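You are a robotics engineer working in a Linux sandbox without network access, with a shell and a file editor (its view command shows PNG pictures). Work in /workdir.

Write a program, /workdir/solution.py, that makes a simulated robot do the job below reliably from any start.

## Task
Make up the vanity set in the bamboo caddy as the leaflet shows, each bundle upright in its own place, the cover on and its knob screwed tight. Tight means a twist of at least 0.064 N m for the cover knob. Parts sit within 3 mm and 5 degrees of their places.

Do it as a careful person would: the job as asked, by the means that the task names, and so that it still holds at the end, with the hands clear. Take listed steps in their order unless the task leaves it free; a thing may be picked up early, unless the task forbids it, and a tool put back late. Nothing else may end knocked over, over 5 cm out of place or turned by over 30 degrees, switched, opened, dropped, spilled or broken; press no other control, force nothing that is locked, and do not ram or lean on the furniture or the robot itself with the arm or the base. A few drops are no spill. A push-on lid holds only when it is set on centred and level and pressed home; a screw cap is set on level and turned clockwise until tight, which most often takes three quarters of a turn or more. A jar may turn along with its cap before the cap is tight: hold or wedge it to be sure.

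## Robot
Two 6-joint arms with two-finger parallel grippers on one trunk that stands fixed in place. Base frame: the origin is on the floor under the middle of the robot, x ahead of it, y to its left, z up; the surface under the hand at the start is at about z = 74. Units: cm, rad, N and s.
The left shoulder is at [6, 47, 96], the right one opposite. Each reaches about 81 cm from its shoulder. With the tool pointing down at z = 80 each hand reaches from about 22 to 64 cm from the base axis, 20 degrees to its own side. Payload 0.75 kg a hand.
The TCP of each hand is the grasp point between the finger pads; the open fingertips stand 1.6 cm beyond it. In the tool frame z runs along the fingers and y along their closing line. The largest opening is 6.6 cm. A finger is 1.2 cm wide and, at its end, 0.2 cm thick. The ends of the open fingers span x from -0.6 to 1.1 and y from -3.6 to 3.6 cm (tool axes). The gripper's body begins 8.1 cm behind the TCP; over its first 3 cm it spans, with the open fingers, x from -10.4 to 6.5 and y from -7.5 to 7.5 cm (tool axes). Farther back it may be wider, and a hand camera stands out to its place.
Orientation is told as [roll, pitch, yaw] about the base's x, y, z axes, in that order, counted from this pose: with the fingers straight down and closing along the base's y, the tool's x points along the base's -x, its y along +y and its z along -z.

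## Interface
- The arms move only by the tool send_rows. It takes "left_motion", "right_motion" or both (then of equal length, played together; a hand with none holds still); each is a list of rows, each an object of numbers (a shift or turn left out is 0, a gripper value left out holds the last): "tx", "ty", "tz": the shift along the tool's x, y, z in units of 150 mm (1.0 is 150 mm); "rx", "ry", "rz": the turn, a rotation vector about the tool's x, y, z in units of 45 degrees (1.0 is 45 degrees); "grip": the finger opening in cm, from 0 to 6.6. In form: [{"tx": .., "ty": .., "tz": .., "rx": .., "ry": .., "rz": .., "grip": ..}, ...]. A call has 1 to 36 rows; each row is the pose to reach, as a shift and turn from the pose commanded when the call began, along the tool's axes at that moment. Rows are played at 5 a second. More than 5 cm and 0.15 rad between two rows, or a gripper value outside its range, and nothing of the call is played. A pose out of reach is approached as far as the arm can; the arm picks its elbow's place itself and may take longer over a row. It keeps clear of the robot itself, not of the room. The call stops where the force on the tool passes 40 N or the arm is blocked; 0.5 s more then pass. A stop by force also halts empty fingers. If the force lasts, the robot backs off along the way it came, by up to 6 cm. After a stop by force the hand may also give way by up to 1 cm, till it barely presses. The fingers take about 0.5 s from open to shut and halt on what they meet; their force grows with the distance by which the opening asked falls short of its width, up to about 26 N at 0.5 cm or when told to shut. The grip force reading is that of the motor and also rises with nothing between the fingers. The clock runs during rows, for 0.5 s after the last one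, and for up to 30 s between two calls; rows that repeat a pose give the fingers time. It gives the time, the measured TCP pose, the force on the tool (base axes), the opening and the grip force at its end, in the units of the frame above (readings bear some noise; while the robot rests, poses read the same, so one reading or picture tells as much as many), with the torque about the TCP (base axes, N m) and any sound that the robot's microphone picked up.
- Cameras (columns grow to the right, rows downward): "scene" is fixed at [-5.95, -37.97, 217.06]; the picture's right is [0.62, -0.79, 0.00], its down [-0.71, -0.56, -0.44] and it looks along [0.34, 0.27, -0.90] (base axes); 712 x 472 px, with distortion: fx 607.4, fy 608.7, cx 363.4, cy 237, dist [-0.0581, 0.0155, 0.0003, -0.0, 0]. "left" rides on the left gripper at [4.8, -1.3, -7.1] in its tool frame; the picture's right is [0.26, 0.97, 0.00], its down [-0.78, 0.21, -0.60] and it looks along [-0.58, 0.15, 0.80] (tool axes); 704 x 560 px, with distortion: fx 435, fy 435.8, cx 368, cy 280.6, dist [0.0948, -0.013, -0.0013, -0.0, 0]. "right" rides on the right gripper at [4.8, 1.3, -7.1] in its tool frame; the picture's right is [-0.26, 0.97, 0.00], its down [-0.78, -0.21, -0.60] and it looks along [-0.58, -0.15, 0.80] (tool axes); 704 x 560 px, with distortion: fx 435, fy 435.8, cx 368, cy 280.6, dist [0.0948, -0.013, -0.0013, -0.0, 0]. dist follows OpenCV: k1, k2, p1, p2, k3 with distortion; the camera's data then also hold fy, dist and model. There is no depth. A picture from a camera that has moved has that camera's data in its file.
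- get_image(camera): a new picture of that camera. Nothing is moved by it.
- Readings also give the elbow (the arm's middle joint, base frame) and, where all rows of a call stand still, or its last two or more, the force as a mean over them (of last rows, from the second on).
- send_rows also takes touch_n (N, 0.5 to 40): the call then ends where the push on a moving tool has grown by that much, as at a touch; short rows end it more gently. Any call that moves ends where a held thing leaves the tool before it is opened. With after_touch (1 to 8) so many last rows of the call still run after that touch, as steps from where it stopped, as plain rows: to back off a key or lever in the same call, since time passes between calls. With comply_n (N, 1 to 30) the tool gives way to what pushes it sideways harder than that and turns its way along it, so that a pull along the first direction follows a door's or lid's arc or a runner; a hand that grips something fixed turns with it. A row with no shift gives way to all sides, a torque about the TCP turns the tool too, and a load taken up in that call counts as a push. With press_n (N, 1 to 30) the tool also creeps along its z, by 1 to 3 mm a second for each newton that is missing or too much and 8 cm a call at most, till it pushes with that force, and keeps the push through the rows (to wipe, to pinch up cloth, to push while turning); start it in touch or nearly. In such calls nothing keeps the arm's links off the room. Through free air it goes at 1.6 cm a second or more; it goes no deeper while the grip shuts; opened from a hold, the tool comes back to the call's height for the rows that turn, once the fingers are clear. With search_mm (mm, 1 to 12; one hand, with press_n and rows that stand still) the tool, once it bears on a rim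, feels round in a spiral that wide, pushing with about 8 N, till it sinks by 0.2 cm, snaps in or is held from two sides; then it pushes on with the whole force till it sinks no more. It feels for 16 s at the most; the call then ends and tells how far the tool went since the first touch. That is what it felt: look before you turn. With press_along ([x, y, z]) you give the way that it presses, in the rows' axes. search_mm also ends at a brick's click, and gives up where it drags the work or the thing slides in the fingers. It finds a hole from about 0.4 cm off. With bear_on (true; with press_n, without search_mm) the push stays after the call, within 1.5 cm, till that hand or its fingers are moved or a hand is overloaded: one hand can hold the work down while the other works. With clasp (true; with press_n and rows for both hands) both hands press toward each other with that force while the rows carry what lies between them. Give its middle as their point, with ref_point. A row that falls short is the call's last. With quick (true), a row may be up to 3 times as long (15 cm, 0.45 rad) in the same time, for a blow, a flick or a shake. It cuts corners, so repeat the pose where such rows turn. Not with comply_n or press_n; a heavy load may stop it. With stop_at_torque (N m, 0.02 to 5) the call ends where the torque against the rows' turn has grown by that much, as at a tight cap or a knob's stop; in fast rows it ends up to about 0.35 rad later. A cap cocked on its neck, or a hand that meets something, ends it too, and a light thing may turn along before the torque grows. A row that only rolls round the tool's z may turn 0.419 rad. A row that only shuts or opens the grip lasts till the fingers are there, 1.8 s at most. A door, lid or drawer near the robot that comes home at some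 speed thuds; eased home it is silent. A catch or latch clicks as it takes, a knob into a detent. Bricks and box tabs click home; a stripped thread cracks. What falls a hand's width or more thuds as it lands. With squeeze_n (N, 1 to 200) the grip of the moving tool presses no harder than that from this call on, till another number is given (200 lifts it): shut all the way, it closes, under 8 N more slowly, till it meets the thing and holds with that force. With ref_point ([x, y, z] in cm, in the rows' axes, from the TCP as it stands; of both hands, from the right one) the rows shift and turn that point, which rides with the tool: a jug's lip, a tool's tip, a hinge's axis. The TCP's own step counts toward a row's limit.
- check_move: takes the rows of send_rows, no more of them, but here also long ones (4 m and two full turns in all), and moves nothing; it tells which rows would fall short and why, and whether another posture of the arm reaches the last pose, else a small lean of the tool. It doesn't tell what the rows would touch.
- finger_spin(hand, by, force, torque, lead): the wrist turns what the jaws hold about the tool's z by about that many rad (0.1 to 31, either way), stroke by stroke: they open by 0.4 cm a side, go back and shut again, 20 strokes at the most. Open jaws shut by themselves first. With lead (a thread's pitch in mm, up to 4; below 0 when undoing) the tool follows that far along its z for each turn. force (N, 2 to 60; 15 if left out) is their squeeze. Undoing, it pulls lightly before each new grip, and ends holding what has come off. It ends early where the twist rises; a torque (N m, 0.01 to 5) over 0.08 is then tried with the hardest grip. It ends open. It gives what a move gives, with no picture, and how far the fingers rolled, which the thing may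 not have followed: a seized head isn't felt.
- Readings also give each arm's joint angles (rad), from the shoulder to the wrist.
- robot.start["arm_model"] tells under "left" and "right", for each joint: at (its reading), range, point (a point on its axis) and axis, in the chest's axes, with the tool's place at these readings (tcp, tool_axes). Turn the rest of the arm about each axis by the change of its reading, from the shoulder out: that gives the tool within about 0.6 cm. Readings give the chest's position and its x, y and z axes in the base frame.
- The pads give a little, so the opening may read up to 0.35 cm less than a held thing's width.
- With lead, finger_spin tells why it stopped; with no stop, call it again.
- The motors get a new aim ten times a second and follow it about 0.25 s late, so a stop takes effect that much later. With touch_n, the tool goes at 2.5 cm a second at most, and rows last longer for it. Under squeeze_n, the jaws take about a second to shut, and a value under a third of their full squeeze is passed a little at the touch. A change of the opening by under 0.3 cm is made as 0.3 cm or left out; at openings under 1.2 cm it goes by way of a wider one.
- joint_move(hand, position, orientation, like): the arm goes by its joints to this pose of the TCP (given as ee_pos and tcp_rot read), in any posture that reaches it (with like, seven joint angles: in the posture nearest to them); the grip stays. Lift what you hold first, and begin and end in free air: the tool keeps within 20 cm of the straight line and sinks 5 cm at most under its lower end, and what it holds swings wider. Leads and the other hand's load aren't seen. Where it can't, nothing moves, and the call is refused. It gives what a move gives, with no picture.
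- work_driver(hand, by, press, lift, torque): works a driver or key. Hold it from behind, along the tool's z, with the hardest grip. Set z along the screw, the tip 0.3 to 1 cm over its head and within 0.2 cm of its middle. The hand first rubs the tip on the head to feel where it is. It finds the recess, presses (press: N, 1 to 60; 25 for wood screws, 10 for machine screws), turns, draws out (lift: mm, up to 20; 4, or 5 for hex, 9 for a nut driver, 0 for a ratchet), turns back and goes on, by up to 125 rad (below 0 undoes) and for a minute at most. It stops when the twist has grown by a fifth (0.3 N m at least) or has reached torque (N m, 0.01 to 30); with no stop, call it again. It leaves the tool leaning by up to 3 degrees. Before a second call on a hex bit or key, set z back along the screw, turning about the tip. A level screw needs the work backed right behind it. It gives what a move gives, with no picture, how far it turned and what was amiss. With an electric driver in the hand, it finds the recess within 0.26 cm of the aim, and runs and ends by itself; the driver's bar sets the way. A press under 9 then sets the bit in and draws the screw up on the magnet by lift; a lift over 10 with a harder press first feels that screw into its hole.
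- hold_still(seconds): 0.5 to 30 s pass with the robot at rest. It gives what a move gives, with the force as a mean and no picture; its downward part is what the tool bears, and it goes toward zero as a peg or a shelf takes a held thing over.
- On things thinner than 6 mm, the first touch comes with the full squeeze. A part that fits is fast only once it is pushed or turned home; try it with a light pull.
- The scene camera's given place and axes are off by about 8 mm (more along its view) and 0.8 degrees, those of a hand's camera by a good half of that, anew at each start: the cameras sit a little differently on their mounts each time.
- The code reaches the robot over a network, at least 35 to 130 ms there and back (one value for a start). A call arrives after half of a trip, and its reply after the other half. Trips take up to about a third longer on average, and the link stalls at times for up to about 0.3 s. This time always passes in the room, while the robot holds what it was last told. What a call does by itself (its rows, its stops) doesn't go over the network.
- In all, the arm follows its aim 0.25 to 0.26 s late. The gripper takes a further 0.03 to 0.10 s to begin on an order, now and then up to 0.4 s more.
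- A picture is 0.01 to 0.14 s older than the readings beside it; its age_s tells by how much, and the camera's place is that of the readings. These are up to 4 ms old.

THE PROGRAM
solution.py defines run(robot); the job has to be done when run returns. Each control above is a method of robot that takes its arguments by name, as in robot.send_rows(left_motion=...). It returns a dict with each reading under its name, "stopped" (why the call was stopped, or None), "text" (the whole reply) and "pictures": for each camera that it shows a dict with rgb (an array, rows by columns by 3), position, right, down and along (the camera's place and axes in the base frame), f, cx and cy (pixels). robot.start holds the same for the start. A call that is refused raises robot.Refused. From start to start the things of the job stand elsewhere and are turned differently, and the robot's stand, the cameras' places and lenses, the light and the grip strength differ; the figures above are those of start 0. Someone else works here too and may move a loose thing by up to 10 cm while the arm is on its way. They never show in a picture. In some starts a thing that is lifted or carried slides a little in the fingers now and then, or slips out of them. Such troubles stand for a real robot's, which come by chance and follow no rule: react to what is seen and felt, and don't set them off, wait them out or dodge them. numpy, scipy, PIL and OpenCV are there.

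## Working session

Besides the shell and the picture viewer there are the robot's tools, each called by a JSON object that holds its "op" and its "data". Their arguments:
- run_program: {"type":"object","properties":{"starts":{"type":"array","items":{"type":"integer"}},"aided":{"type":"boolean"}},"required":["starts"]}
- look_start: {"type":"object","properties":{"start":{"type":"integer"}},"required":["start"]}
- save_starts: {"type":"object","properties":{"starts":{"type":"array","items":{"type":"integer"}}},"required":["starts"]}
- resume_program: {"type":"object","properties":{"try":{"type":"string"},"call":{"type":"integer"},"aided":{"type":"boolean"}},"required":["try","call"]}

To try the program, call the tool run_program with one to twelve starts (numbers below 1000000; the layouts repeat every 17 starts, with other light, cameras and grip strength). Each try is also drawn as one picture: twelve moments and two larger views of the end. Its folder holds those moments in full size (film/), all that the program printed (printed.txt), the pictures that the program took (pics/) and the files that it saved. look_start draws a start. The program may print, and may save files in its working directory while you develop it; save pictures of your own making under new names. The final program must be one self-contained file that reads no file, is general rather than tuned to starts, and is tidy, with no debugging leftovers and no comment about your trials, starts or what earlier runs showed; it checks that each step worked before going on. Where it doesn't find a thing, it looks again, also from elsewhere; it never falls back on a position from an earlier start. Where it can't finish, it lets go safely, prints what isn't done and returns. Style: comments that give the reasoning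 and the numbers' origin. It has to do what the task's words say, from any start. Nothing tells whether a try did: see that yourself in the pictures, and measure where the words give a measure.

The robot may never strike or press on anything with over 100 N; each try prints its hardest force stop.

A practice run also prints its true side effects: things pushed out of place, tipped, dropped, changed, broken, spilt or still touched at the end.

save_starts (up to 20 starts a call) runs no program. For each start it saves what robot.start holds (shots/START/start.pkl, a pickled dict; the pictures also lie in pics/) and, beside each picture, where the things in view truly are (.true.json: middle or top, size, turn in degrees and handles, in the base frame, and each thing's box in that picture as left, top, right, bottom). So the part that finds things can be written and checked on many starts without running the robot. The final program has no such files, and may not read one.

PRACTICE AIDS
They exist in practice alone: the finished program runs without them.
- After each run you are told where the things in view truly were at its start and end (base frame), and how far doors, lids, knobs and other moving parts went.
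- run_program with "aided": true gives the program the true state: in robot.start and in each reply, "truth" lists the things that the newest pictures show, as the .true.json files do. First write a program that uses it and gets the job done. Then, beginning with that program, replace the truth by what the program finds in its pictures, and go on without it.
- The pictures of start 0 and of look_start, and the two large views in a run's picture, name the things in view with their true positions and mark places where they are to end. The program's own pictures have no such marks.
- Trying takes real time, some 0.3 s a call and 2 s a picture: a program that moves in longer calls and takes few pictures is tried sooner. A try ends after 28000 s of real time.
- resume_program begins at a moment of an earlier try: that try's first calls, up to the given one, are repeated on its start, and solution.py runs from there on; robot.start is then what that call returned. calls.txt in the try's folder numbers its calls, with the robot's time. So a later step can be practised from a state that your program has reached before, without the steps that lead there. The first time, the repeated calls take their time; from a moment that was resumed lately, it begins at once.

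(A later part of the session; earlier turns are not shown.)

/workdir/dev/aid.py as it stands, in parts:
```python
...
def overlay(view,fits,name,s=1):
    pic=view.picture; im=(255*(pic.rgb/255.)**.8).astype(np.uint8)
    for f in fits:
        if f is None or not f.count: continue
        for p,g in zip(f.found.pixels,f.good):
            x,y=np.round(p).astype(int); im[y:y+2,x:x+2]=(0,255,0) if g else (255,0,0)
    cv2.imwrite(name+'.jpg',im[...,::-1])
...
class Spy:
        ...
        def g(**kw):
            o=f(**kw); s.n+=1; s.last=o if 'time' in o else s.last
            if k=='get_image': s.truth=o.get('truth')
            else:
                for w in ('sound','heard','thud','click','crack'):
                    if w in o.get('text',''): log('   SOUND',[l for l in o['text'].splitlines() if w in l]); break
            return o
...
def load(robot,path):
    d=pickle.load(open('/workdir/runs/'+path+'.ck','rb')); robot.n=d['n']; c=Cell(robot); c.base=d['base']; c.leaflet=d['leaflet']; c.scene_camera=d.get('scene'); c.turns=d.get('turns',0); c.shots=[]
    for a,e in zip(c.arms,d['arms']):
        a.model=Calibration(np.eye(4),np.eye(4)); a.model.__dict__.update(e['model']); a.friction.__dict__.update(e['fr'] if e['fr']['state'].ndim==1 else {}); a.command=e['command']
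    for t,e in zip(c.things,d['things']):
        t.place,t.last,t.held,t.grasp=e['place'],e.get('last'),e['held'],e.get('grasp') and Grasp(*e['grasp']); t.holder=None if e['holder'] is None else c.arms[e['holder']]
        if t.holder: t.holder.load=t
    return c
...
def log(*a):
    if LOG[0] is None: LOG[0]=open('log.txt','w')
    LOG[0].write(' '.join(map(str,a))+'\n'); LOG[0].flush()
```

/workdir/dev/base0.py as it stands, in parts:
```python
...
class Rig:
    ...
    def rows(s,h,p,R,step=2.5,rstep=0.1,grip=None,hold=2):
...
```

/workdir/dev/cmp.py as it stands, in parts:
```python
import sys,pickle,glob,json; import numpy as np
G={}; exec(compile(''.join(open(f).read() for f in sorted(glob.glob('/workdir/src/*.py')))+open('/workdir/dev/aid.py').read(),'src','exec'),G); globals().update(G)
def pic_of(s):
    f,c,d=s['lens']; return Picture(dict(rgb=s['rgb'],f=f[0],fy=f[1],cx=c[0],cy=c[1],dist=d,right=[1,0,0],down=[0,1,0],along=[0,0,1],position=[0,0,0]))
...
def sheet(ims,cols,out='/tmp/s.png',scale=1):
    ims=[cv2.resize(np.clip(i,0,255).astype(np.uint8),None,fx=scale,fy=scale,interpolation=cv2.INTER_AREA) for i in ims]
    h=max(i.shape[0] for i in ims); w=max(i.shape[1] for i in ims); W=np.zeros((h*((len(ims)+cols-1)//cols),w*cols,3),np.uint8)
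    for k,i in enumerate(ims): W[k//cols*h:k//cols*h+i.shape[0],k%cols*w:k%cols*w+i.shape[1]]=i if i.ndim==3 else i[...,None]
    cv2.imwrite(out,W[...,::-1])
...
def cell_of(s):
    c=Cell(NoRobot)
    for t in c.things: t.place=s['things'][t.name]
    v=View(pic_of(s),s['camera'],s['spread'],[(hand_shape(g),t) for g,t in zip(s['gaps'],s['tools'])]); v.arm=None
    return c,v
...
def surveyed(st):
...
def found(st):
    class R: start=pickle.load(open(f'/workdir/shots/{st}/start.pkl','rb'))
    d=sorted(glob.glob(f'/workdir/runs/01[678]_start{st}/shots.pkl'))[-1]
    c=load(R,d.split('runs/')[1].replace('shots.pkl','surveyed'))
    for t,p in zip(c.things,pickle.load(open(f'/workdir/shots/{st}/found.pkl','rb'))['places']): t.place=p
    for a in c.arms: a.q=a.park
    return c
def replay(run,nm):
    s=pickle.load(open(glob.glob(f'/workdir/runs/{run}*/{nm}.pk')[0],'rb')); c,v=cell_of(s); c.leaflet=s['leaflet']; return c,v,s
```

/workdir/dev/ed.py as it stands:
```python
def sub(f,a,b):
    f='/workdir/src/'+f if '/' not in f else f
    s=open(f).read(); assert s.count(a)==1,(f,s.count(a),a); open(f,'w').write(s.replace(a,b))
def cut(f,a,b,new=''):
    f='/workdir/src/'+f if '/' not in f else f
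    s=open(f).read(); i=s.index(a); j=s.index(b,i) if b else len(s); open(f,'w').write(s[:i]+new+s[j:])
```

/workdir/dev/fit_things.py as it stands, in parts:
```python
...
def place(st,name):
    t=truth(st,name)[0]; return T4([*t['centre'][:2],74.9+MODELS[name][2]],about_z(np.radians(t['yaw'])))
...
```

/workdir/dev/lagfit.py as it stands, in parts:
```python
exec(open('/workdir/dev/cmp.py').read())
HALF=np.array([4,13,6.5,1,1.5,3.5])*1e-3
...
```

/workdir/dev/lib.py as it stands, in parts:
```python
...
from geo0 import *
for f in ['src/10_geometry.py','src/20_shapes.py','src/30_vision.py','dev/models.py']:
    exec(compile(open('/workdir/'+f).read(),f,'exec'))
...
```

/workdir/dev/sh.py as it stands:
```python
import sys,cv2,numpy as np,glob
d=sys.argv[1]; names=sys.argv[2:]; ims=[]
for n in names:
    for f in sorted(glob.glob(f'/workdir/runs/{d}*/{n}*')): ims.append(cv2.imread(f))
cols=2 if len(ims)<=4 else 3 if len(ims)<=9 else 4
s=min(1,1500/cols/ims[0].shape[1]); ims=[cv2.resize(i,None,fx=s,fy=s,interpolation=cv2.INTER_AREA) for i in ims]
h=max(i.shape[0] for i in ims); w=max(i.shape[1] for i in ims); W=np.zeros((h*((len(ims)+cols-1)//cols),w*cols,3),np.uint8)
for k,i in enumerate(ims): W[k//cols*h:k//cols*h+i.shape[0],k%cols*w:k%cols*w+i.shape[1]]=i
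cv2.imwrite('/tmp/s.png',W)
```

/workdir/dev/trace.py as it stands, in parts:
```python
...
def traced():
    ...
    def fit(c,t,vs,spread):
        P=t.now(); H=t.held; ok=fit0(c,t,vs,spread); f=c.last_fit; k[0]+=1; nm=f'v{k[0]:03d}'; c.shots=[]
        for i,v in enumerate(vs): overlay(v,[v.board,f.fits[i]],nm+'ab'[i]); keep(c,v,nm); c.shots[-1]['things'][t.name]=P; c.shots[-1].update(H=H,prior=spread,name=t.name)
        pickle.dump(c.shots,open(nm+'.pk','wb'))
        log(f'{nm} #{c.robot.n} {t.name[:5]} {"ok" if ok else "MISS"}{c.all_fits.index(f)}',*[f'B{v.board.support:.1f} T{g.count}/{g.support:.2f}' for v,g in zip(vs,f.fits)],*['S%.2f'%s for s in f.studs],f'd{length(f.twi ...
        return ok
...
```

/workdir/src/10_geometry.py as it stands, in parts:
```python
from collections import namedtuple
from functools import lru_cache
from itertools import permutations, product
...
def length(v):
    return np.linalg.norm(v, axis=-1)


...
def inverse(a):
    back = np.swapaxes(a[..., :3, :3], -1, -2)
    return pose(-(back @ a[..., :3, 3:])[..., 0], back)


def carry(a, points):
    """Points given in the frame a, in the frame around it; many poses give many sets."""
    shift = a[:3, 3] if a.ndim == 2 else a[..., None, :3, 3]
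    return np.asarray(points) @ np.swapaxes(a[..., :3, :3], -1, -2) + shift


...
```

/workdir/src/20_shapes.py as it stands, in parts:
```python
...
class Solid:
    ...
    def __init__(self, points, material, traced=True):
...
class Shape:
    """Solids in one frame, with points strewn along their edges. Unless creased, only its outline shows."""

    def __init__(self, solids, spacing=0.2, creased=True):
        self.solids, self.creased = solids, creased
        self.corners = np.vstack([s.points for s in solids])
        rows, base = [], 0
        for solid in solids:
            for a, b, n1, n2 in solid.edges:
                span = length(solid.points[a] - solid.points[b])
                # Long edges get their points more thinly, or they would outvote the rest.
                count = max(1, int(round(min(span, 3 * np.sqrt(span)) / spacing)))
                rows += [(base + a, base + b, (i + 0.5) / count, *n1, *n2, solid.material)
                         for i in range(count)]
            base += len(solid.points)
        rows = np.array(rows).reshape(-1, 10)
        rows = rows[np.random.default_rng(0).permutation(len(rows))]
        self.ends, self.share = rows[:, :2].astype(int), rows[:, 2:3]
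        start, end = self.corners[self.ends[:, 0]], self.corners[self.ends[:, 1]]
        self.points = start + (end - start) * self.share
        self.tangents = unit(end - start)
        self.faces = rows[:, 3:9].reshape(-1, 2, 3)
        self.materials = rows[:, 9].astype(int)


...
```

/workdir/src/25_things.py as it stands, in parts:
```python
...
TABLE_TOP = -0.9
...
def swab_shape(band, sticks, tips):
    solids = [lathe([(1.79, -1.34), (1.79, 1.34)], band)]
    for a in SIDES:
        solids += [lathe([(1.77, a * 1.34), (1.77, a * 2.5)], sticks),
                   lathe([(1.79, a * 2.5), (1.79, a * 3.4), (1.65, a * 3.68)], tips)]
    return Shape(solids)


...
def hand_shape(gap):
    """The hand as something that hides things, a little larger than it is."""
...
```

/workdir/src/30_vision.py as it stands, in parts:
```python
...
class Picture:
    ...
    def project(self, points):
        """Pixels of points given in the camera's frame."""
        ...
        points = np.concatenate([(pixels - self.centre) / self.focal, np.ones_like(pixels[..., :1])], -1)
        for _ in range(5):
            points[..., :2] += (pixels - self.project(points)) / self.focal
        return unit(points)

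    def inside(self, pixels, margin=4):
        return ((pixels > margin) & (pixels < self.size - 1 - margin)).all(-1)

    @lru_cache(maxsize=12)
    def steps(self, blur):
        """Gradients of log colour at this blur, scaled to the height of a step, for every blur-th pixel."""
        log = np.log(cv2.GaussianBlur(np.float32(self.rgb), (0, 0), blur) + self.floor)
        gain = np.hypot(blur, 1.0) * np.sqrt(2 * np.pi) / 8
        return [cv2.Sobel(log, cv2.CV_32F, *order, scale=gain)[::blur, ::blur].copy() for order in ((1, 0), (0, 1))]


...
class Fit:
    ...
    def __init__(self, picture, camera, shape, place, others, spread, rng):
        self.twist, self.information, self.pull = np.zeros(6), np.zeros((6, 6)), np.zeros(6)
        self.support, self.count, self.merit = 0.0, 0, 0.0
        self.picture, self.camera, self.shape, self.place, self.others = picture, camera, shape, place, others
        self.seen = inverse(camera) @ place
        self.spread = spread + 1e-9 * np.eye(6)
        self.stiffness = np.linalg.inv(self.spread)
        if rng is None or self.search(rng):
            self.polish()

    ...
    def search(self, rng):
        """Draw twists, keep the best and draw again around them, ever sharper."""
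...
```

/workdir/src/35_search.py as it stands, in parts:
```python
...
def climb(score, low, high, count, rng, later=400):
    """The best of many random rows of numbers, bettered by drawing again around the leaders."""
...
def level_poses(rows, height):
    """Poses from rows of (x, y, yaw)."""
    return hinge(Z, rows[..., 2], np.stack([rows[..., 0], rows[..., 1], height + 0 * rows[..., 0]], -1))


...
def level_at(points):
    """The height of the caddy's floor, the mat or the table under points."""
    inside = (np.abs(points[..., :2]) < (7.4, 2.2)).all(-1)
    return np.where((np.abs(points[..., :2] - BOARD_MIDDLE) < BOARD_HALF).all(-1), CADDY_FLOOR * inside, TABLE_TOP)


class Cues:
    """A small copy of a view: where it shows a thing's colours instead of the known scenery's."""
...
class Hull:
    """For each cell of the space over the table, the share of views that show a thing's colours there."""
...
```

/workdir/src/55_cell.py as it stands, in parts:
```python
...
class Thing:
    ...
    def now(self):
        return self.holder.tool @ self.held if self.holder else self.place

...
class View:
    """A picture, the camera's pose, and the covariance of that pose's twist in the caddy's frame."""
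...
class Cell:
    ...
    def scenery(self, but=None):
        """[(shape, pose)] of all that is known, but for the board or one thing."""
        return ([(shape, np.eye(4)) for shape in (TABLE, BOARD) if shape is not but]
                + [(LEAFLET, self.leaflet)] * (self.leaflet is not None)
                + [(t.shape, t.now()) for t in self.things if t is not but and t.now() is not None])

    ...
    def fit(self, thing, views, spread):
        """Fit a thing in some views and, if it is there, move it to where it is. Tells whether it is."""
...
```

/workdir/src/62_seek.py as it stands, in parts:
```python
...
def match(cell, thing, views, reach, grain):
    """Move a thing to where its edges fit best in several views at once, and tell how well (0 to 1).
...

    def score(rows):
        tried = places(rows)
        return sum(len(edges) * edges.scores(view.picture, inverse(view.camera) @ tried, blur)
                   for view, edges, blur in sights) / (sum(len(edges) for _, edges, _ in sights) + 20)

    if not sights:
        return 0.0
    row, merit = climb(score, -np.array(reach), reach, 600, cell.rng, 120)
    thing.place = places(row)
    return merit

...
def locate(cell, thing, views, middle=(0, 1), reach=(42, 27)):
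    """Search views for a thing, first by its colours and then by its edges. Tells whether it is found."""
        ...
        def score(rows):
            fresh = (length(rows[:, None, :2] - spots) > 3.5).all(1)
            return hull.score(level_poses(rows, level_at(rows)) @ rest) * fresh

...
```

View /workdir/runs/022_start3/film.png

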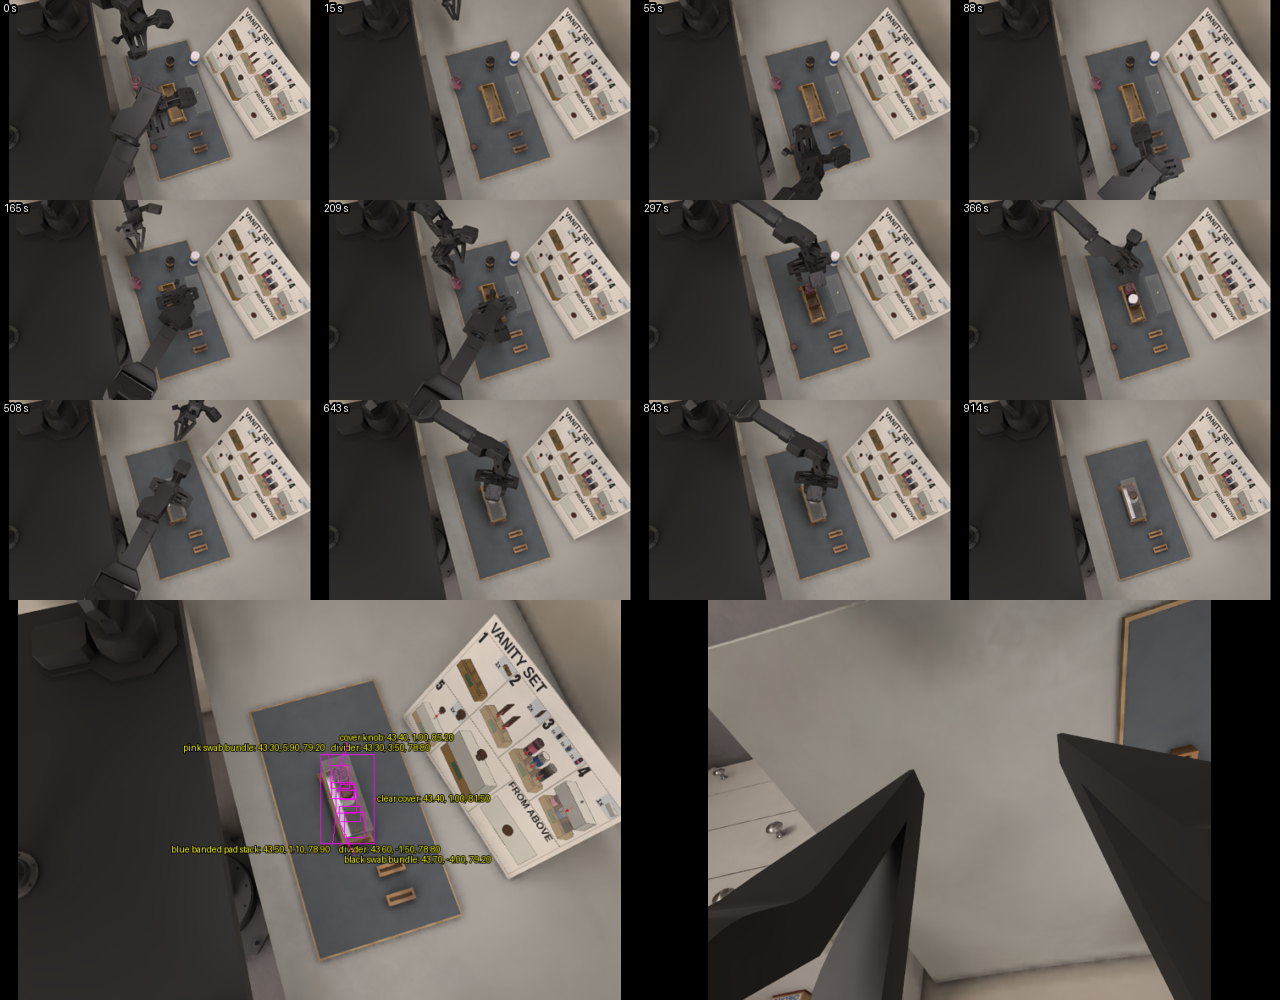

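```bash
cd /workdir && grep -v '^     #' runs/022_start9/log.txt | cut -c1-190 | tail -n +15; python3 dev/sh.py 022_start3 v010a v011a v022a v025
```

```text
== advance left divider #35 t86
== plan left divider #35 t86
  -> right 1.4 w4.3 30u 30u goal
== take left divider #35 t86
v001 #37 left  ok0 B0.9 T74/0.85 d0.08/0 [20.96  5.    3.57] tilt(0.1,0.1) yaw 0.0 | true [21.02  4.97  3.6 ] tilt 0 yaw 0
v002 #39 left  ok0 B0.8 T101/0.59 d0.01/0 [20.97  5.    3.56] tilt(0.0,0.1) yaw 0.1 | true [21.02  4.97  3.6 ] tilt 0 yaw 0
v003 #45 left  ok1 B0.8 T111/0.70 d0.09/1 [20.82  5.27  6.42] tilt(0.8,0.2) yaw -0.6 | true [21.01  5.17  6.6 ] tilt 1 yaw -1
== plan left divider #45 t132
  -> right 1.0 w4.3 30u 29u goal
== put left divider #45 t132
== insert_divider left divider #45 t132
v004 #49 left  ok0 B0.8 T88/0.80 B0.8 T111/0.67 d0.16/2 [-2.79  0.13  9.51] tilt(-1.4,-0.1) yaw -0.1 | true [-2.7   0.15  9.5 ] tilt 1 yaw 0
v005 #53 left  ok0 B0.8 T102/0.60 B0.8 T115/0.61 d0.04/0 [-2.53 -0.3   8.23] tilt(-0.3,-11.0) yaw 0.5 | true [-2.5  -0.24  8.3 ] tilt 11 yaw 0
v006 #56 left  ok2 B0.8 T108/0.85 B0.8 T99/0.47 d0.11/2 [-2.58 -0.42  7.06] tilt(1.1,-10.9) yaw 0.1 | true [-2.49 -0.34  7.1 ] tilt 12 yaw 0
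v007 #64 left  ok1 B0.6 T97/0.44 B0.6 T99/0.64 d0.35/2 [-3.2  -0.24  6.93] tilt(1.4,-0.1) yaw -0.3 | true [-2.8   0.05  7.1 ] tilt 7 yaw -1
!! the left divider does not go down
== insert_divider left divider #65 t172
v008 #68 left  ok1 B0.8 T78/0.77 B0.8 T94/0.62 d0.48/8 [-1.96  0.44  8.82] tilt(-6.6,-4.8) yaw -0.7 | true [-1.91  0.57  9.  ] tilt 8 yaw -1
v009 #72 left  ok2 B0.8 T97/0.81 B0.7 T106/0.63 d0.03/0 [-2.45 -0.31  8.07] tilt(-0.4,-11.6) yaw -0.0 | true [-2.39 -0.34  8.2 ] tilt 12 yaw 0
v010 #80 left  ok2 B0.8 T93/0.68 B0.7 T101/0.67 d0.01/0 [-2.53 -0.43  7.06] tilt(-0.2,-11.5) yaw 0.2 | true [-2.49 -0.44  7.1 ] tilt 12 yaw 0
v011 #86 left  ok2 B0.8 T88/0.59 B0.7 T64/0.80 d0.02/1 [-2.59  0.04  5.94] tilt(-0.4,-0.4) yaw -0.1 | true [-2.6   0.15  6.1 ] tilt 0 yaw 0
v012 #90 left  ok0 B0.8 T38/0.89 B0.7 T66/0.62 d0.08/1 [-2.42 -0.02  3.8 ] tilt(0.0,-0.8) yaw 0.6 | true [-2.4   0.06  3.9 ] tilt 0 yaw 0
== let_go left divider #91 t203
v013 #95 left  ok0 B0.8 T55/0.89 B0.8 T63/0.81 d0.05/1 [-2.42 -0.04  3.86] tilt(-0.6,-0.3) yaw 0.1 | true [-2.4  -0.04  3.9 ] tilt 0 yaw 0
== advance right divider #95 t208
== plan right divider #95 t208
  -> right 0.8 w4.3 20u 20u goal
== take right divider #95 t208
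v014 #98 right ok0 B0.8 T105/0.69 d0.04/1 [14.98  4.98  3.6 ] tilt(-0.3,0.1) yaw 0.2 | true [15.02  4.96  3.6 ] tilt 0 yaw 0
v015 #100 right ok0 B0.9 T104/0.86 d0.04/1 [14.95  5.    3.59] tilt(0.4,0.1) yaw 0.0 | true [15.02  4.96  3.6 ] tilt 0 yaw 0
v016 #107 right ok0 B0.8 T107/0.84 d0.12/2 [14.88  5.06  6.28] tilt(1.2,-1.9) yaw 0.1 | true [15.02  4.96  6.4 ] tilt 0 yaw 0
== plan right divider #107 t230
  -> right 0.7 w4.3 21u 19u goal
== put right divider #107 t230
== insert_divider right divider #107 t230
v017 #111 right ok0 B0.9 T76/0.89 B0.8 T115/0.42 d0.13/2 [ 2.54 -0.03  9.03] tilt(-2.1,0.9) yaw -0.2 | true [ 2.6  -0.05  9.1 ] tilt 2 yaw 0
v018 #115 right ok0 B0.9 T80/0.84 B0.7 T115/0.47 d0.03/1 [ 2.57 -0.39  8.08] tilt(0.0,-10.6) yaw -0.0 | true [ 2.61 -0.45  8.1 ] tilt 10 yaw 0
v019 #118 right ok0 B0.9 T72/0.79 B0.7 T114/0.58 d0.04/1 [ 2.5  -0.37  7.02] tilt(0.4,-10.9) yaw -0.2 | true [ 2.51 -0.36  7.1 ] tilt 11 yaw 0
v020 #124 right ok0 B0.8 T50/0.62 B0.7 T108/0.54 d0.04/0 [ 2.51 -0.05  5.76] tilt(0.2,0.1) yaw 0.2 | true [ 2.6  -0.05  5.8 ] tilt 0 yaw 0
v021 #128 right ok0 B0.8 T27/0.85 B0.7 T74/0.72 d0.04/1 [ 2.52 -0.06  3.76] tilt(0.7,0.1) yaw -0.0 | true [ 2.6  -0.05  3.9 ] tilt 0 yaw 0
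== let_go right divider #129 t264
v022 #133 right ok0 B0.9 T51/0.76 B0.9 T71/0.96 d0.08/1 [ 2.53 -0.05  3.86] tilt(-0.5,0.0) yaw 0.3 | true [ 2.6  -0.05  3.9 ] tilt 0 yaw 0
== advance pink swabs #133 t268
== plan pink swabs #133 t268
  -> left 1.3 w3.7 30u 30u goal
== take pink swabs #133 t268
v023 #137 pink  ok1 B0.8 T232/0.56 d0.09/1 [-6.64 -9.36  3.76] tilt(-0.1,-0.1) yaw -13.3 | true [-6.54 -9.32  3.7 ] tilt 0 yaw -27
v024 #139 pink  ok0 B0.8 T192/0.52 d0.03/0 [-6.63 -9.34  3.77] tilt(-0.1,-0.2) yaw -13.6 | true [-6.54 -9.32  3.7 ] tilt 0 yaw -27
v025 #145 pink  MISS0 B0.8 T104/0.23 d0.00/0 [-6.42 -9.33  6.5 ] tilt(-0.2,0.2) yaw -13.5 | true [-6.54 -9.22  6.4 ] tilt 1 yaw -26
v026 #145 pink  MISS1 B0.8 T102/0.30 d0.36/5 [-6.42 -9.33  6.5 ] tilt(-0.2,0.2) yaw -13.5 | true [-6.54 -9.22  6.4 ] tilt 1 yaw -26
!! the pink swabs is not seen in the hand
== recover  #145 t297
== plan pink swabs #145 t297
  -> left 3.8 w3.7 30u 29u stop [ -6.   -10.     3.75] tilt(0.0,0.0) yaw -15.0
== put pink swabs #145 t297
== set_down pink swabs #145 t297
v027 #149 pink  ok0 B0.8 T251/0.62 B0.8 T105/0.25 d0.07/2 [ -5.94 -10.07   6.17] tilt(-1.3,0.9) yaw -14.8 | true [ -6.03 -10.01   6.2 ] tilt 1 yaw -28
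v028 #154 pink  ok0 B0.8 T256/0.67 B0.8 T105/0.19 d0.05/1 [-6.03 -9.96  3.82] tilt(1.2,-0.0) yaw -15.2 | true [-6.03 -9.91  3.8 ] tilt 2 yaw -28
== let_go pink swabs #154 t311
v029 #158 pink  ok0 B0.8 T275/0.61 B0.8 T191/0.54 d0.15/0 [-6.17 -9.92  3.73] tilt(-0.4,0.2) yaw -15.1 | true [-6.13 -9.91  3.7 ] tilt 0 yaw -28
== advance pink swabs #160 t323
== plan pink swabs #160 t323
  -> left 1.4 w3.7 30u 30u goal
== take pink swabs #160 t323
v030 #164 pink  ok0 B0.8 T251/0.50 d0.01/1 [-6.18 -9.91  3.73] tilt(-0.3,0.1) yaw -89.6 | true [-6.13 -9.91  3.7 ] tilt 0 yaw -28
v031 #166 pink  ok0 B0.8 T175/0.49 d0.03/1 [-6.21 -9.92  3.73] tilt(-0.2,-0.1) yaw -88.8 | true [-6.13 -9.91  3.7 ] tilt 0 yaw -28
v032 #172 pink  MISS1 B0.8 T100/0.33 d0.14/1 [-6.14 -9.56  6.83] tilt(0.1,-0.9) yaw -88.7 | true [-6.13 -9.61  6.8 ] tilt 1 yaw -28
v033 #172 pink  MISS0 B0.8 T104/0.22 d0.00/0 [-6.14 -9.56  6.83] tilt(0.1,-0.9) yaw -88.7 | true [-6.13 -9.61  6.8 ] tilt 1 yaw -28
!! the pink swabs is not seen in the hand
!! ABORT
!! calls 172 robot 353s real 714sTraceback (most recent call last):
  File "/workdir/dev/sh.py", line 6, in <module>
    s=min(1,1500/cols/ims[0].shape[1]); ims=[cv2.resize(i,None,fx=s,fy=s,interpolation=cv2.INTER_AREA) for i in ims]
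                                             ~~~~~~~~~~^^^^^^^^^^^^^^^^^^^^^^^^^^^^^^^^^^^^^^^^^^^^^^^
cv2.error: OpenCV(4.12.0) /io/opencv/modules/imgproc/src/resize.cpp:4208: error: (-215:Assertion failed) !ssize.empty() in function 'resize'
```

```bash
cd /workdir && sed -i "s#/{n}\*'#/{n}*.jpg'#" dev/sh.py && python3 - <<'E'
import cv2,numpy as np
fs=['022_start3/v010a','022_start3/v011a','022_start3/v022a','022_start9/v024a','022_start9/v025a','022_start9/v027a']
ims=[cv2.imread(f'/workdir/runs/{f}.jpg')[:480,100:620] for f in fs]
cv2.imwrite('/tmp/s.png',np.vstack([np.hstack(ims[:3]),np.hstack(ims[3:])]))
E
sed -n '/v006/,/v008/p' runs/022_start9/log.txt | cut -c1-170
```

```text
v006 #56 left  ok2 B0.8 T108/0.85 B0.8 T99/0.47 d0.11/2 [-2.58 -0.42  7.06] tilt(1.1,-10.9) yaw 0.1 | true [-2.49 -0.34  7.1 ] tilt 12 yaw 0
     #57 r n6 q2 1.26 lag[ -3  25 -15   5   4  -4] F[ 5.  4. -2.] M0.07 gap 4.24 [-2.54 -0.79  6.94] tilt(0.0,-11.7) yaw -0.2 
     #58 r n11 q2 1.12 lag[ 7 -5 -2 -1  4 -1] F[-5. -4.  2.] M0.02 gap 4.24 [-2.62 -0.37  7.08] tilt(0.2,-5.2) yaw -0.2 
     #59 r n11 q2 1.01 lag[ 15 -14  -2   4   0  -3] F[-6. -4.  7.] M-0.04 gap 4.22 [-3.12 -0.17  7.  ] tilt(0.8,-1.0) yaw 0.2 
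     #60 r n14 q2 1.02 lag[ 11  -4 -23  14   8   0] F[0. 1. 5.] M0.0 gap 4.24 [-2.51 -0.27  6.83] tilt(-0.3,-1.5) yaw 1.3 
     #61 r n14 q2 0.99 lag[ 16   3 -35   9   8   9] F[4. 5. 7.] M-0.06 gap 4.24 [-2.84 -0.32  6.58] tilt(-1.5,-2.1) yaw 2.3 
     #62 r n10 q2 0.99 lag[ 13  -8 -23   1  14   2] F[-2. -1.  5.] M0.06 gap 4.22 [-2.99 -0.04  6.71] tilt(0.4,-0.8) yaw 0.7 
v007 #64 left  ok1 B0.6 T97/0.44 B0.6 T99/0.64 d0.35/2 [-3.2  -0.24  6.93] tilt(1.4,-0.1) yaw -0.3 | true [-2.8   0.05  7.1 ] tilt 7 yaw -1
!! the left divider does not go down
     #65 r n7 q2 0.97 lag[ 0 33 -5  5  6 -6] F[ 1.  1. -2.] M0.05 gap 4.22 [-2.62  0.41  8.47] tilt(1.2,-0.1) yaw -1.0 
== insert_divider left divider #65 t172
     #66 r n5 q2 0.96 lag[-4 29  0  3  5 -5] F[-2. -1. -1.] M0.02 gap 4.22 [-2.33  0.13  8.69] tilt(-0.2,-0.0) yaw -0.2 
v008 #68 left  ok1 B0.8 T78/0.77 B0.8 T94/0.62 d0.48/8 [-1.96  0.44  8.82] tilt(-6.6,-4.8) yaw -0.7 | true [-1.91  0.57  9.  ] tilt 8 yaw -1
```

View /tmp/s.png

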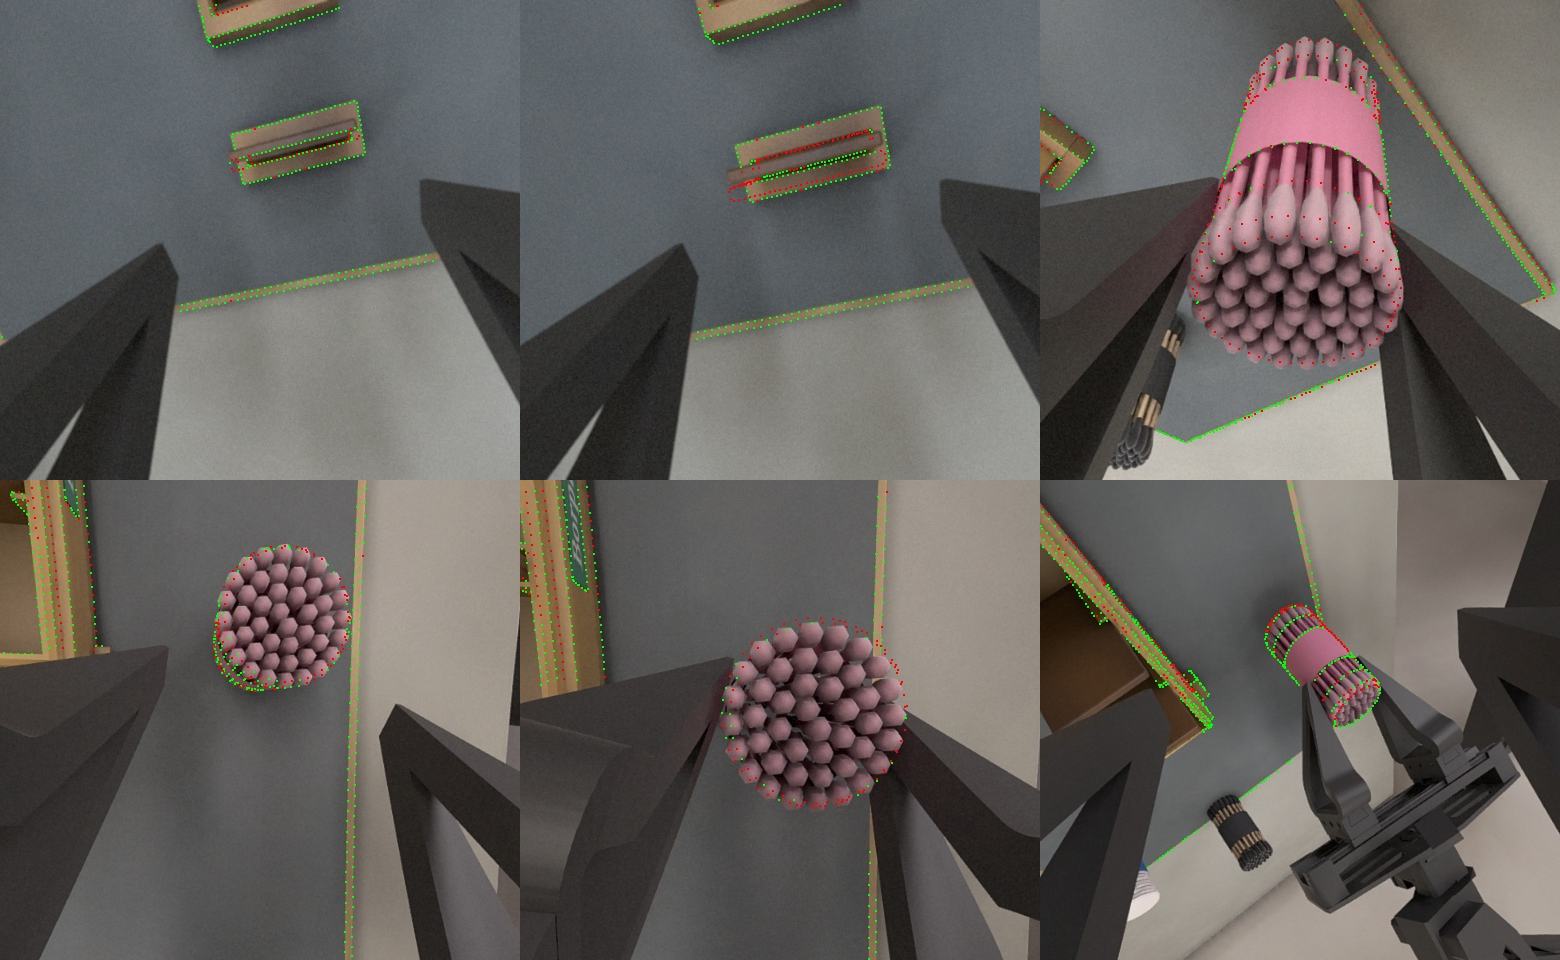

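```bash
cd /workdir && export OMP_NUM_THREADS=1 OPENBLAS_NUM_THREADS=1 && cat > /tmp/k.py <<'E'
import sys; sys.path.insert(0,'/workdir/dev')
import cmp
from cmp import *
for st in map(int,sys.argv[1:]):
    c,V,T=surveyed(st)
    for t in c.bundles: t.place=T[t.name]
    c.cover.place=None
    t=c.knob; print(st,'truth',T['knob'][:3,3])
    m0=match
    def m(c,t,v,reach,grain):
        P=t.place; r=m0(c,t,v,reach,grain)
        if grain==.3: print('  guess',P[:3,3],P[2,2].round(1),end=' ')
        if grain==.05: print('->',t.place[:3,3],round(r,2))
        return r
    cmp.G['match']=m
    locate(c,t,V); cmp.G['match']=m0
    hull=Hull(t,[Cues(v,c.scenery(t),t.shape) for v in V],(-42,-26,TABLE_TOP+.2),(42,28,8.5)); print('hull at truth',hull.score(T['knob']))
    t.place=T['knob']; print(match(c,t,V,(0.15, 0.15, 0.15, 0.04, 0.04, 0.04), 0.05))
E
python3 /tmp/k.py 3 16
```

```text
3 truth [ 15.38 -12.32   1.3 ]
  guess [ 4.8  -0.02  1.97] 0.0 -> [4.86 2.32 2.64] 0.22
  guess [-5.39 -0.03  1.97] 0.0 -> [-7.47  0.05  2.56] 0.18
  guess [ 5.33 -0.15  1.9 ] -1.0 -> [6.34 0.99 2.06] 0.13
  guess [ 5.3  -0.17  1.9 ] 1.0 -> [ 5.18 -0.4   1.06] 0.12
  guess [-5.35 -0.23  1.9 ] 1.0 -> [-7.4   0.74  2.59] 0.17
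  guess [-5.3 -0.3  1.9] -1.0 -> [-7.19  0.24  1.93] 0.13
-> [ 0.08 -0.21 10.22] 0.09
hull at truth 0.4860469
0.41192851025041927
16 truth [ 15.25 -18.94   0.4 ]
  guess [-5.39 -0.07  1.97] 0.0 -> [-7.52 -0.05  1.87] 0.19
  guess [ 4.81 -0.08  1.97] 0.0 -> [ 5.56 -2.21  1.44] 0.15
  guess [-4.76 -0.3   1.9 ] 1.0 -> [-7.34  0.87  1.29] 0.2
  guess [-4.69 -0.27  1.9 ] -1.0 -> [-6.07  0.4   1.69] 0.13
  guess [ 4.77 -0.27  1.9 ] -1.0 -> [ 6.4  -0.9   1.13] 0.1
  guess [ 4.72 -0.13  1.9 ] 1.0 -> [ 7.05 -0.17  1.78] 0.14
-> [0.19 0.5  9.04] 0.15
hull at truth 0.45489815
0.4477036201933459
```

```bash
cd /workdir && export OMP_NUM_THREADS=1 OPENBLAS_NUM_THREADS=1 && PYTHONPATH=dev python3 - <<'E'
from ed import *
sub('62_seek.py','''        def score(rows):
            fresh = (length(rows[:, None, :2] - spots) > 3.5).all(1)
            return hull.score(level_poses(rows, level_at(rows)) @ rest) * fresh

        for _ in range(3):
            row, merit = climb(score, (*low, 0), (*high, 2 * np.pi), 12000, cell.rng)
            spots.append(row[:2])
            guesses.append((merit, level_poses(row, level_at(row)) @ rest))
    guesses = [place for _, place in sorted(guesses, key=lambda guess: -guess[0])[:6]]
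''','''        def score(rows):
            fresh = (length(rows[:, None, :2] - spots) > 3.5).all(1) & ((level_at(rows) > 0) == inside)
            return hull.score(level_poses(rows, level_at(rows)) @ rest) * fresh

        # The shade in the caddy passes for dark parts, so it gets one guess only.
        for inside in (False, False, False, True):
            row, merit = climb(score, (*low, 0), (*high, 2 * np.pi), 12000, cell.rng)
            spots.append(row[:2])
            guesses += [level_poses(row, level_at(row)) @ rest] * (merit > 0.1)
'''.replace('* (merit > 0.1)','* bool(merit > 0.1)'))
sub('30_vision.py','''    @lru_cache(maxsize=12)
    def steps(''','''    @lru_cache(maxsize=4)
    def reduced(self, times):
        """The picture with pixels that are so many times as wide."""
        if times <= 1:
            return self
        small = copy(self)
        small.size, small.focal, small.centre = self.size // times, self.focal / times, (self.centre + 0.5) / times - 0.5
        width, height = small.size * times
        small.rgb = cv2.resize(np.float32(self.rgb[:height, :width]), small.size, interpolation=cv2.INTER_AREA)
        small.smooth = cv2.GaussianBlur(small.rgb, (0, 0), 0.7)
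        return small

    @lru_cache(maxsize=12)
    def steps(''')
sub('10_geometry.py','from functools','from copy import copy\nfrom functools')
sub('30_vision.py','''        self.picture, self.camera, self.shape, self.place, self.others = picture, camera, shape, place, others
        self.seen = inverse(camera) @ place
''','''        self.camera, self.shape, self.place, self.others = camera, shape, place, others
        self.seen = inverse(camera) @ place
        # A rough outline is sought in a picture so coarse that it looks smooth.
        self.picture = picture.reduced(round(shape.roughness * picture.focal[0] / length(self.seen[:3, 3])))
''')
sub('20_shapes.py','''    def __init__(self, solids, spacing=0.2, creased=True):
        self.solids, self.creased = solids, creased
''','''    def __init__(self, solids, spacing=0.2, creased=True, roughness=0.0):
        self.solids, self.creased, self.roughness = solids, creased, roughness
''')
sub('25_things.py','''(1.65, a * 3.68)], tips)]
    return Shape(solids)''','''(1.65, a * 3.68)], tips)]
    return Shape(solids, roughness=0.09)''')
sub('dev/aid.py','''zip(f.found.pixels,f.good)''','''zip((f.found.pixels+.5)*pic.focal/f.picture.focal-.5,f.good)''')
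sub('dev/cmp.py','''zip(f.found.pixels,f.good)''','''zip((f.found.pixels+.5)*v.picture.focal/f.picture.focal-.5,f.good)''')
cut('dev/cmp.py','def replay(',None,'''def replay(run,nm):
    import types
    S=pickle.load(open(glob.glob(f'/workdir/runs/{run}/{nm}.pk')[0],'rb')); c,_=cell_of(S[0]); c.leaflet=S[0]['leaflet']; V=[]
    for s in S:
        v=View(pic_of(s),s['camera'],s['spread'],[(hand_shape(g),t) for g,t in zip(s['gaps'],s['tools'])]); v.arm=c.arms[s['side']=='right']; V.append(v)
    t=[t for t in c.things if t.name==s['name']][0]
    if s['H'] is not None:
        tool=t.place@inverse(s['H']); t.held=s['H']; t.holder=v.arm; v.arm.model=types.SimpleNamespace(mount=s['mount'],tool=lambda q:tool)
    return c,t,V,s['prior']
def logged(run):
    import re
    for l in open(f'/workdir/runs/{run}/log.txt'):
        if re.match(r'v\\d',l):
            m=re.search(r'true \\[(.*)\\] tilt (\\d+)',l); yield l[:4],l.split()[2],m and np.array(m[1].split(),float),m and int(m[2])
''')
E
cat > /tmp/r.py <<'E'
import sys; sys.path.insert(0,'/workdir/dev')
from cmp import *
import time
kinds=sys.argv[1].split(',')
for run in sys.argv[2:]:
  for nm,name,T,tilt in logged(run):
    if name not in kinds and nm not in kinds: continue
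    c,t,V,prior=replay(run,nm); t0=time.time(); ok=c.fit(t,V,prior); f=c.last_fit
    print(run[:3]+run[9:],nm,name,ok,c.all_fits.index(f),*[f'T{g.count}/{g.support:.2f}' for g in f.fits],'err',t.now()[:3,3]-(T if T is not None else 0),'tilt %.1f'%np.degrees(np.arccos(min(1,abs(t.now()[2,2])))),tilt,'%.1fs'%(time.time()-t0))
E
python3 /tmp/r.py pink,black 022_start3 022_start9
```

```text
0223 v020 pink True 0 T265/0.58 err [-0.05 -0.01  0.06] tilt 0.2 0 0.1s
0223 v021 pink True 0 T244/0.61 err [-0.08 -0.01  0.07] tilt 0.1 0 0.1s
0223 v022 pink True 0 T228/0.63 err [-0.09  0.02 -0.07] tilt 0.3 0 0.1s
0223 v023 pink True 1 T228/0.66 err [-0.04 -0.03  0.09] tilt 1.0 0 0.1s
0223 v024 pink True 0 T204/0.55 T233/0.62 err [-0.02 -0.05  0.08] tilt 1.2 1 0.5s
0223 v025 pink True 1 T168/0.65 T231/0.57 err [-0.    0.08  0.06] tilt 0.9 0 0.5s
0223 v026 pink True 0 T94/0.65 T222/0.62 err [-0.03 -0.02 -0.05] tilt 0.3 1 0.5s
0223 v027 pink True 1 T71/0.58 T211/0.65 err [0.01 0.01 0.01] tilt 0.4 0 0.5s
0223 v028 pink False 1 T216/0.07 T239/0.39 err [0.03 0.02 0.05] tilt 0.0 0 0.5s
0223 v037 black True 0 T182/0.60 err [-0.04 -0.01  0.04] tilt 0.1 0 0.1s
0223 v038 black True 0 T173/0.70 err [-0.05 -0.    0.04] tilt 0.1 0 0.1s
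0223 v039 black True 1 T176/0.66 err [ 0.01  0.01 -0.03] tilt 0.5 1 0.1s
0223 v040 black True 1 T183/0.77 T176/0.72 err [-0.04  0.02 -0.07] tilt 0.5 0 0.4s
0223 v041 black True 2 T184/0.68 T235/0.52 err [ 0.   -0.06 -0.05] tilt 1.0 1 0.4s
0223 v042 black True 0 T159/0.48 T99/0.70 err [-0.04  0.02 -0.  ] tilt 0.1 0 0.5s
0223 v043 black True 0 T134/0.40 T85/0.69 err [-0.07 -0.06 -0.09] tilt 0.1 1 0.5s
0223 v044 black False 0 T270/0.10 T181/0.17 err [-0.08 -0.05  0.05] tilt 0.0 0 0.6s
0229 v023 pink True 0 T170/0.65 err [-0.09 -0.04  0.06] tilt 0.1 0 0.2s
0229 v024 pink True 0 T158/0.68 err [-0.08 -0.02  0.07] tilt 0.3 0 0.1s
0229 v025 pink True 0 T97/0.63 err [ 0.06 -0.09  0.09] tilt 1.7 1 0.1s
0229 v026 pink True 0 T95/0.62 err [-0.08 -0.06  0.13] tilt 1.6 1 0.1s
0229 v027 pink True 2 T95/0.61 T254/0.62 err [ 0.04 -0.07 -0.04] tilt 1.9 1 0.4s
0229 v028 pink True 2 T94/0.62 T264/0.67 err [-0.02 -0.06  0.03] tilt 0.1 2 0.3s
0229 v029 pink False 0 T267/0.04 T93/0.13 err [ 0.1  -0.05  0.05] tilt 0.0 0 0.5s
0229 v030 pink False 0 T91/0.07 err [-0.04 -0.01  0.03] tilt 0.5 0 0.1s
0229 v031 pink False 0 T93/0.18 err [-0.05  0.    0.03] tilt 0.3 0 0.1s
0229 v032 pink True 0 T87/0.70 err [0.01 0.01 0.1 ] tilt 1.6 1 0.1s
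0229 v033 pink True 0 T90/0.69 err [-0.01  0.08  0.12] tilt 2.9 1 0.1s
```

```bash
cd /workdir && export OMP_NUM_THREADS=1 OPENBLAS_NUM_THREADS=1 && PYTHONPATH=dev python3 - <<'E'
from ed import *
sub('dev/cmp.py',"if s['H'] is not None:","if s['held'][t.name] is not None:")
E
python3 /tmp/r.py left,right 022_start3 022_start9 > /tmp/before.txt
python3 - <<'E'
import sys; sys.path.insert(0,'/workdir/dev')
from cmp import *
ims=[]
for run,nm in (('022_start3','v010'),('022_start3','v002'),('022_start9','v002'),('022_start9','v015'),('022_start3','v013'),('022_start9','v016')):
    c,t,V,p=replay(run,nm); v=V[-1]; x,y=v.picture.project(carry(inverse(v.camera),[*t.now()[:2,3],2.5])).astype(int)
    ims.append(cv2.resize(v.picture.rgb[max(y-80,0):y+80,x-100:x+100],None,fx=2.4,fy=2.4,interpolation=cv2.INTER_CUBIC)*1.5)
sheet(ims,3)
E
```

```text
(no output)
```

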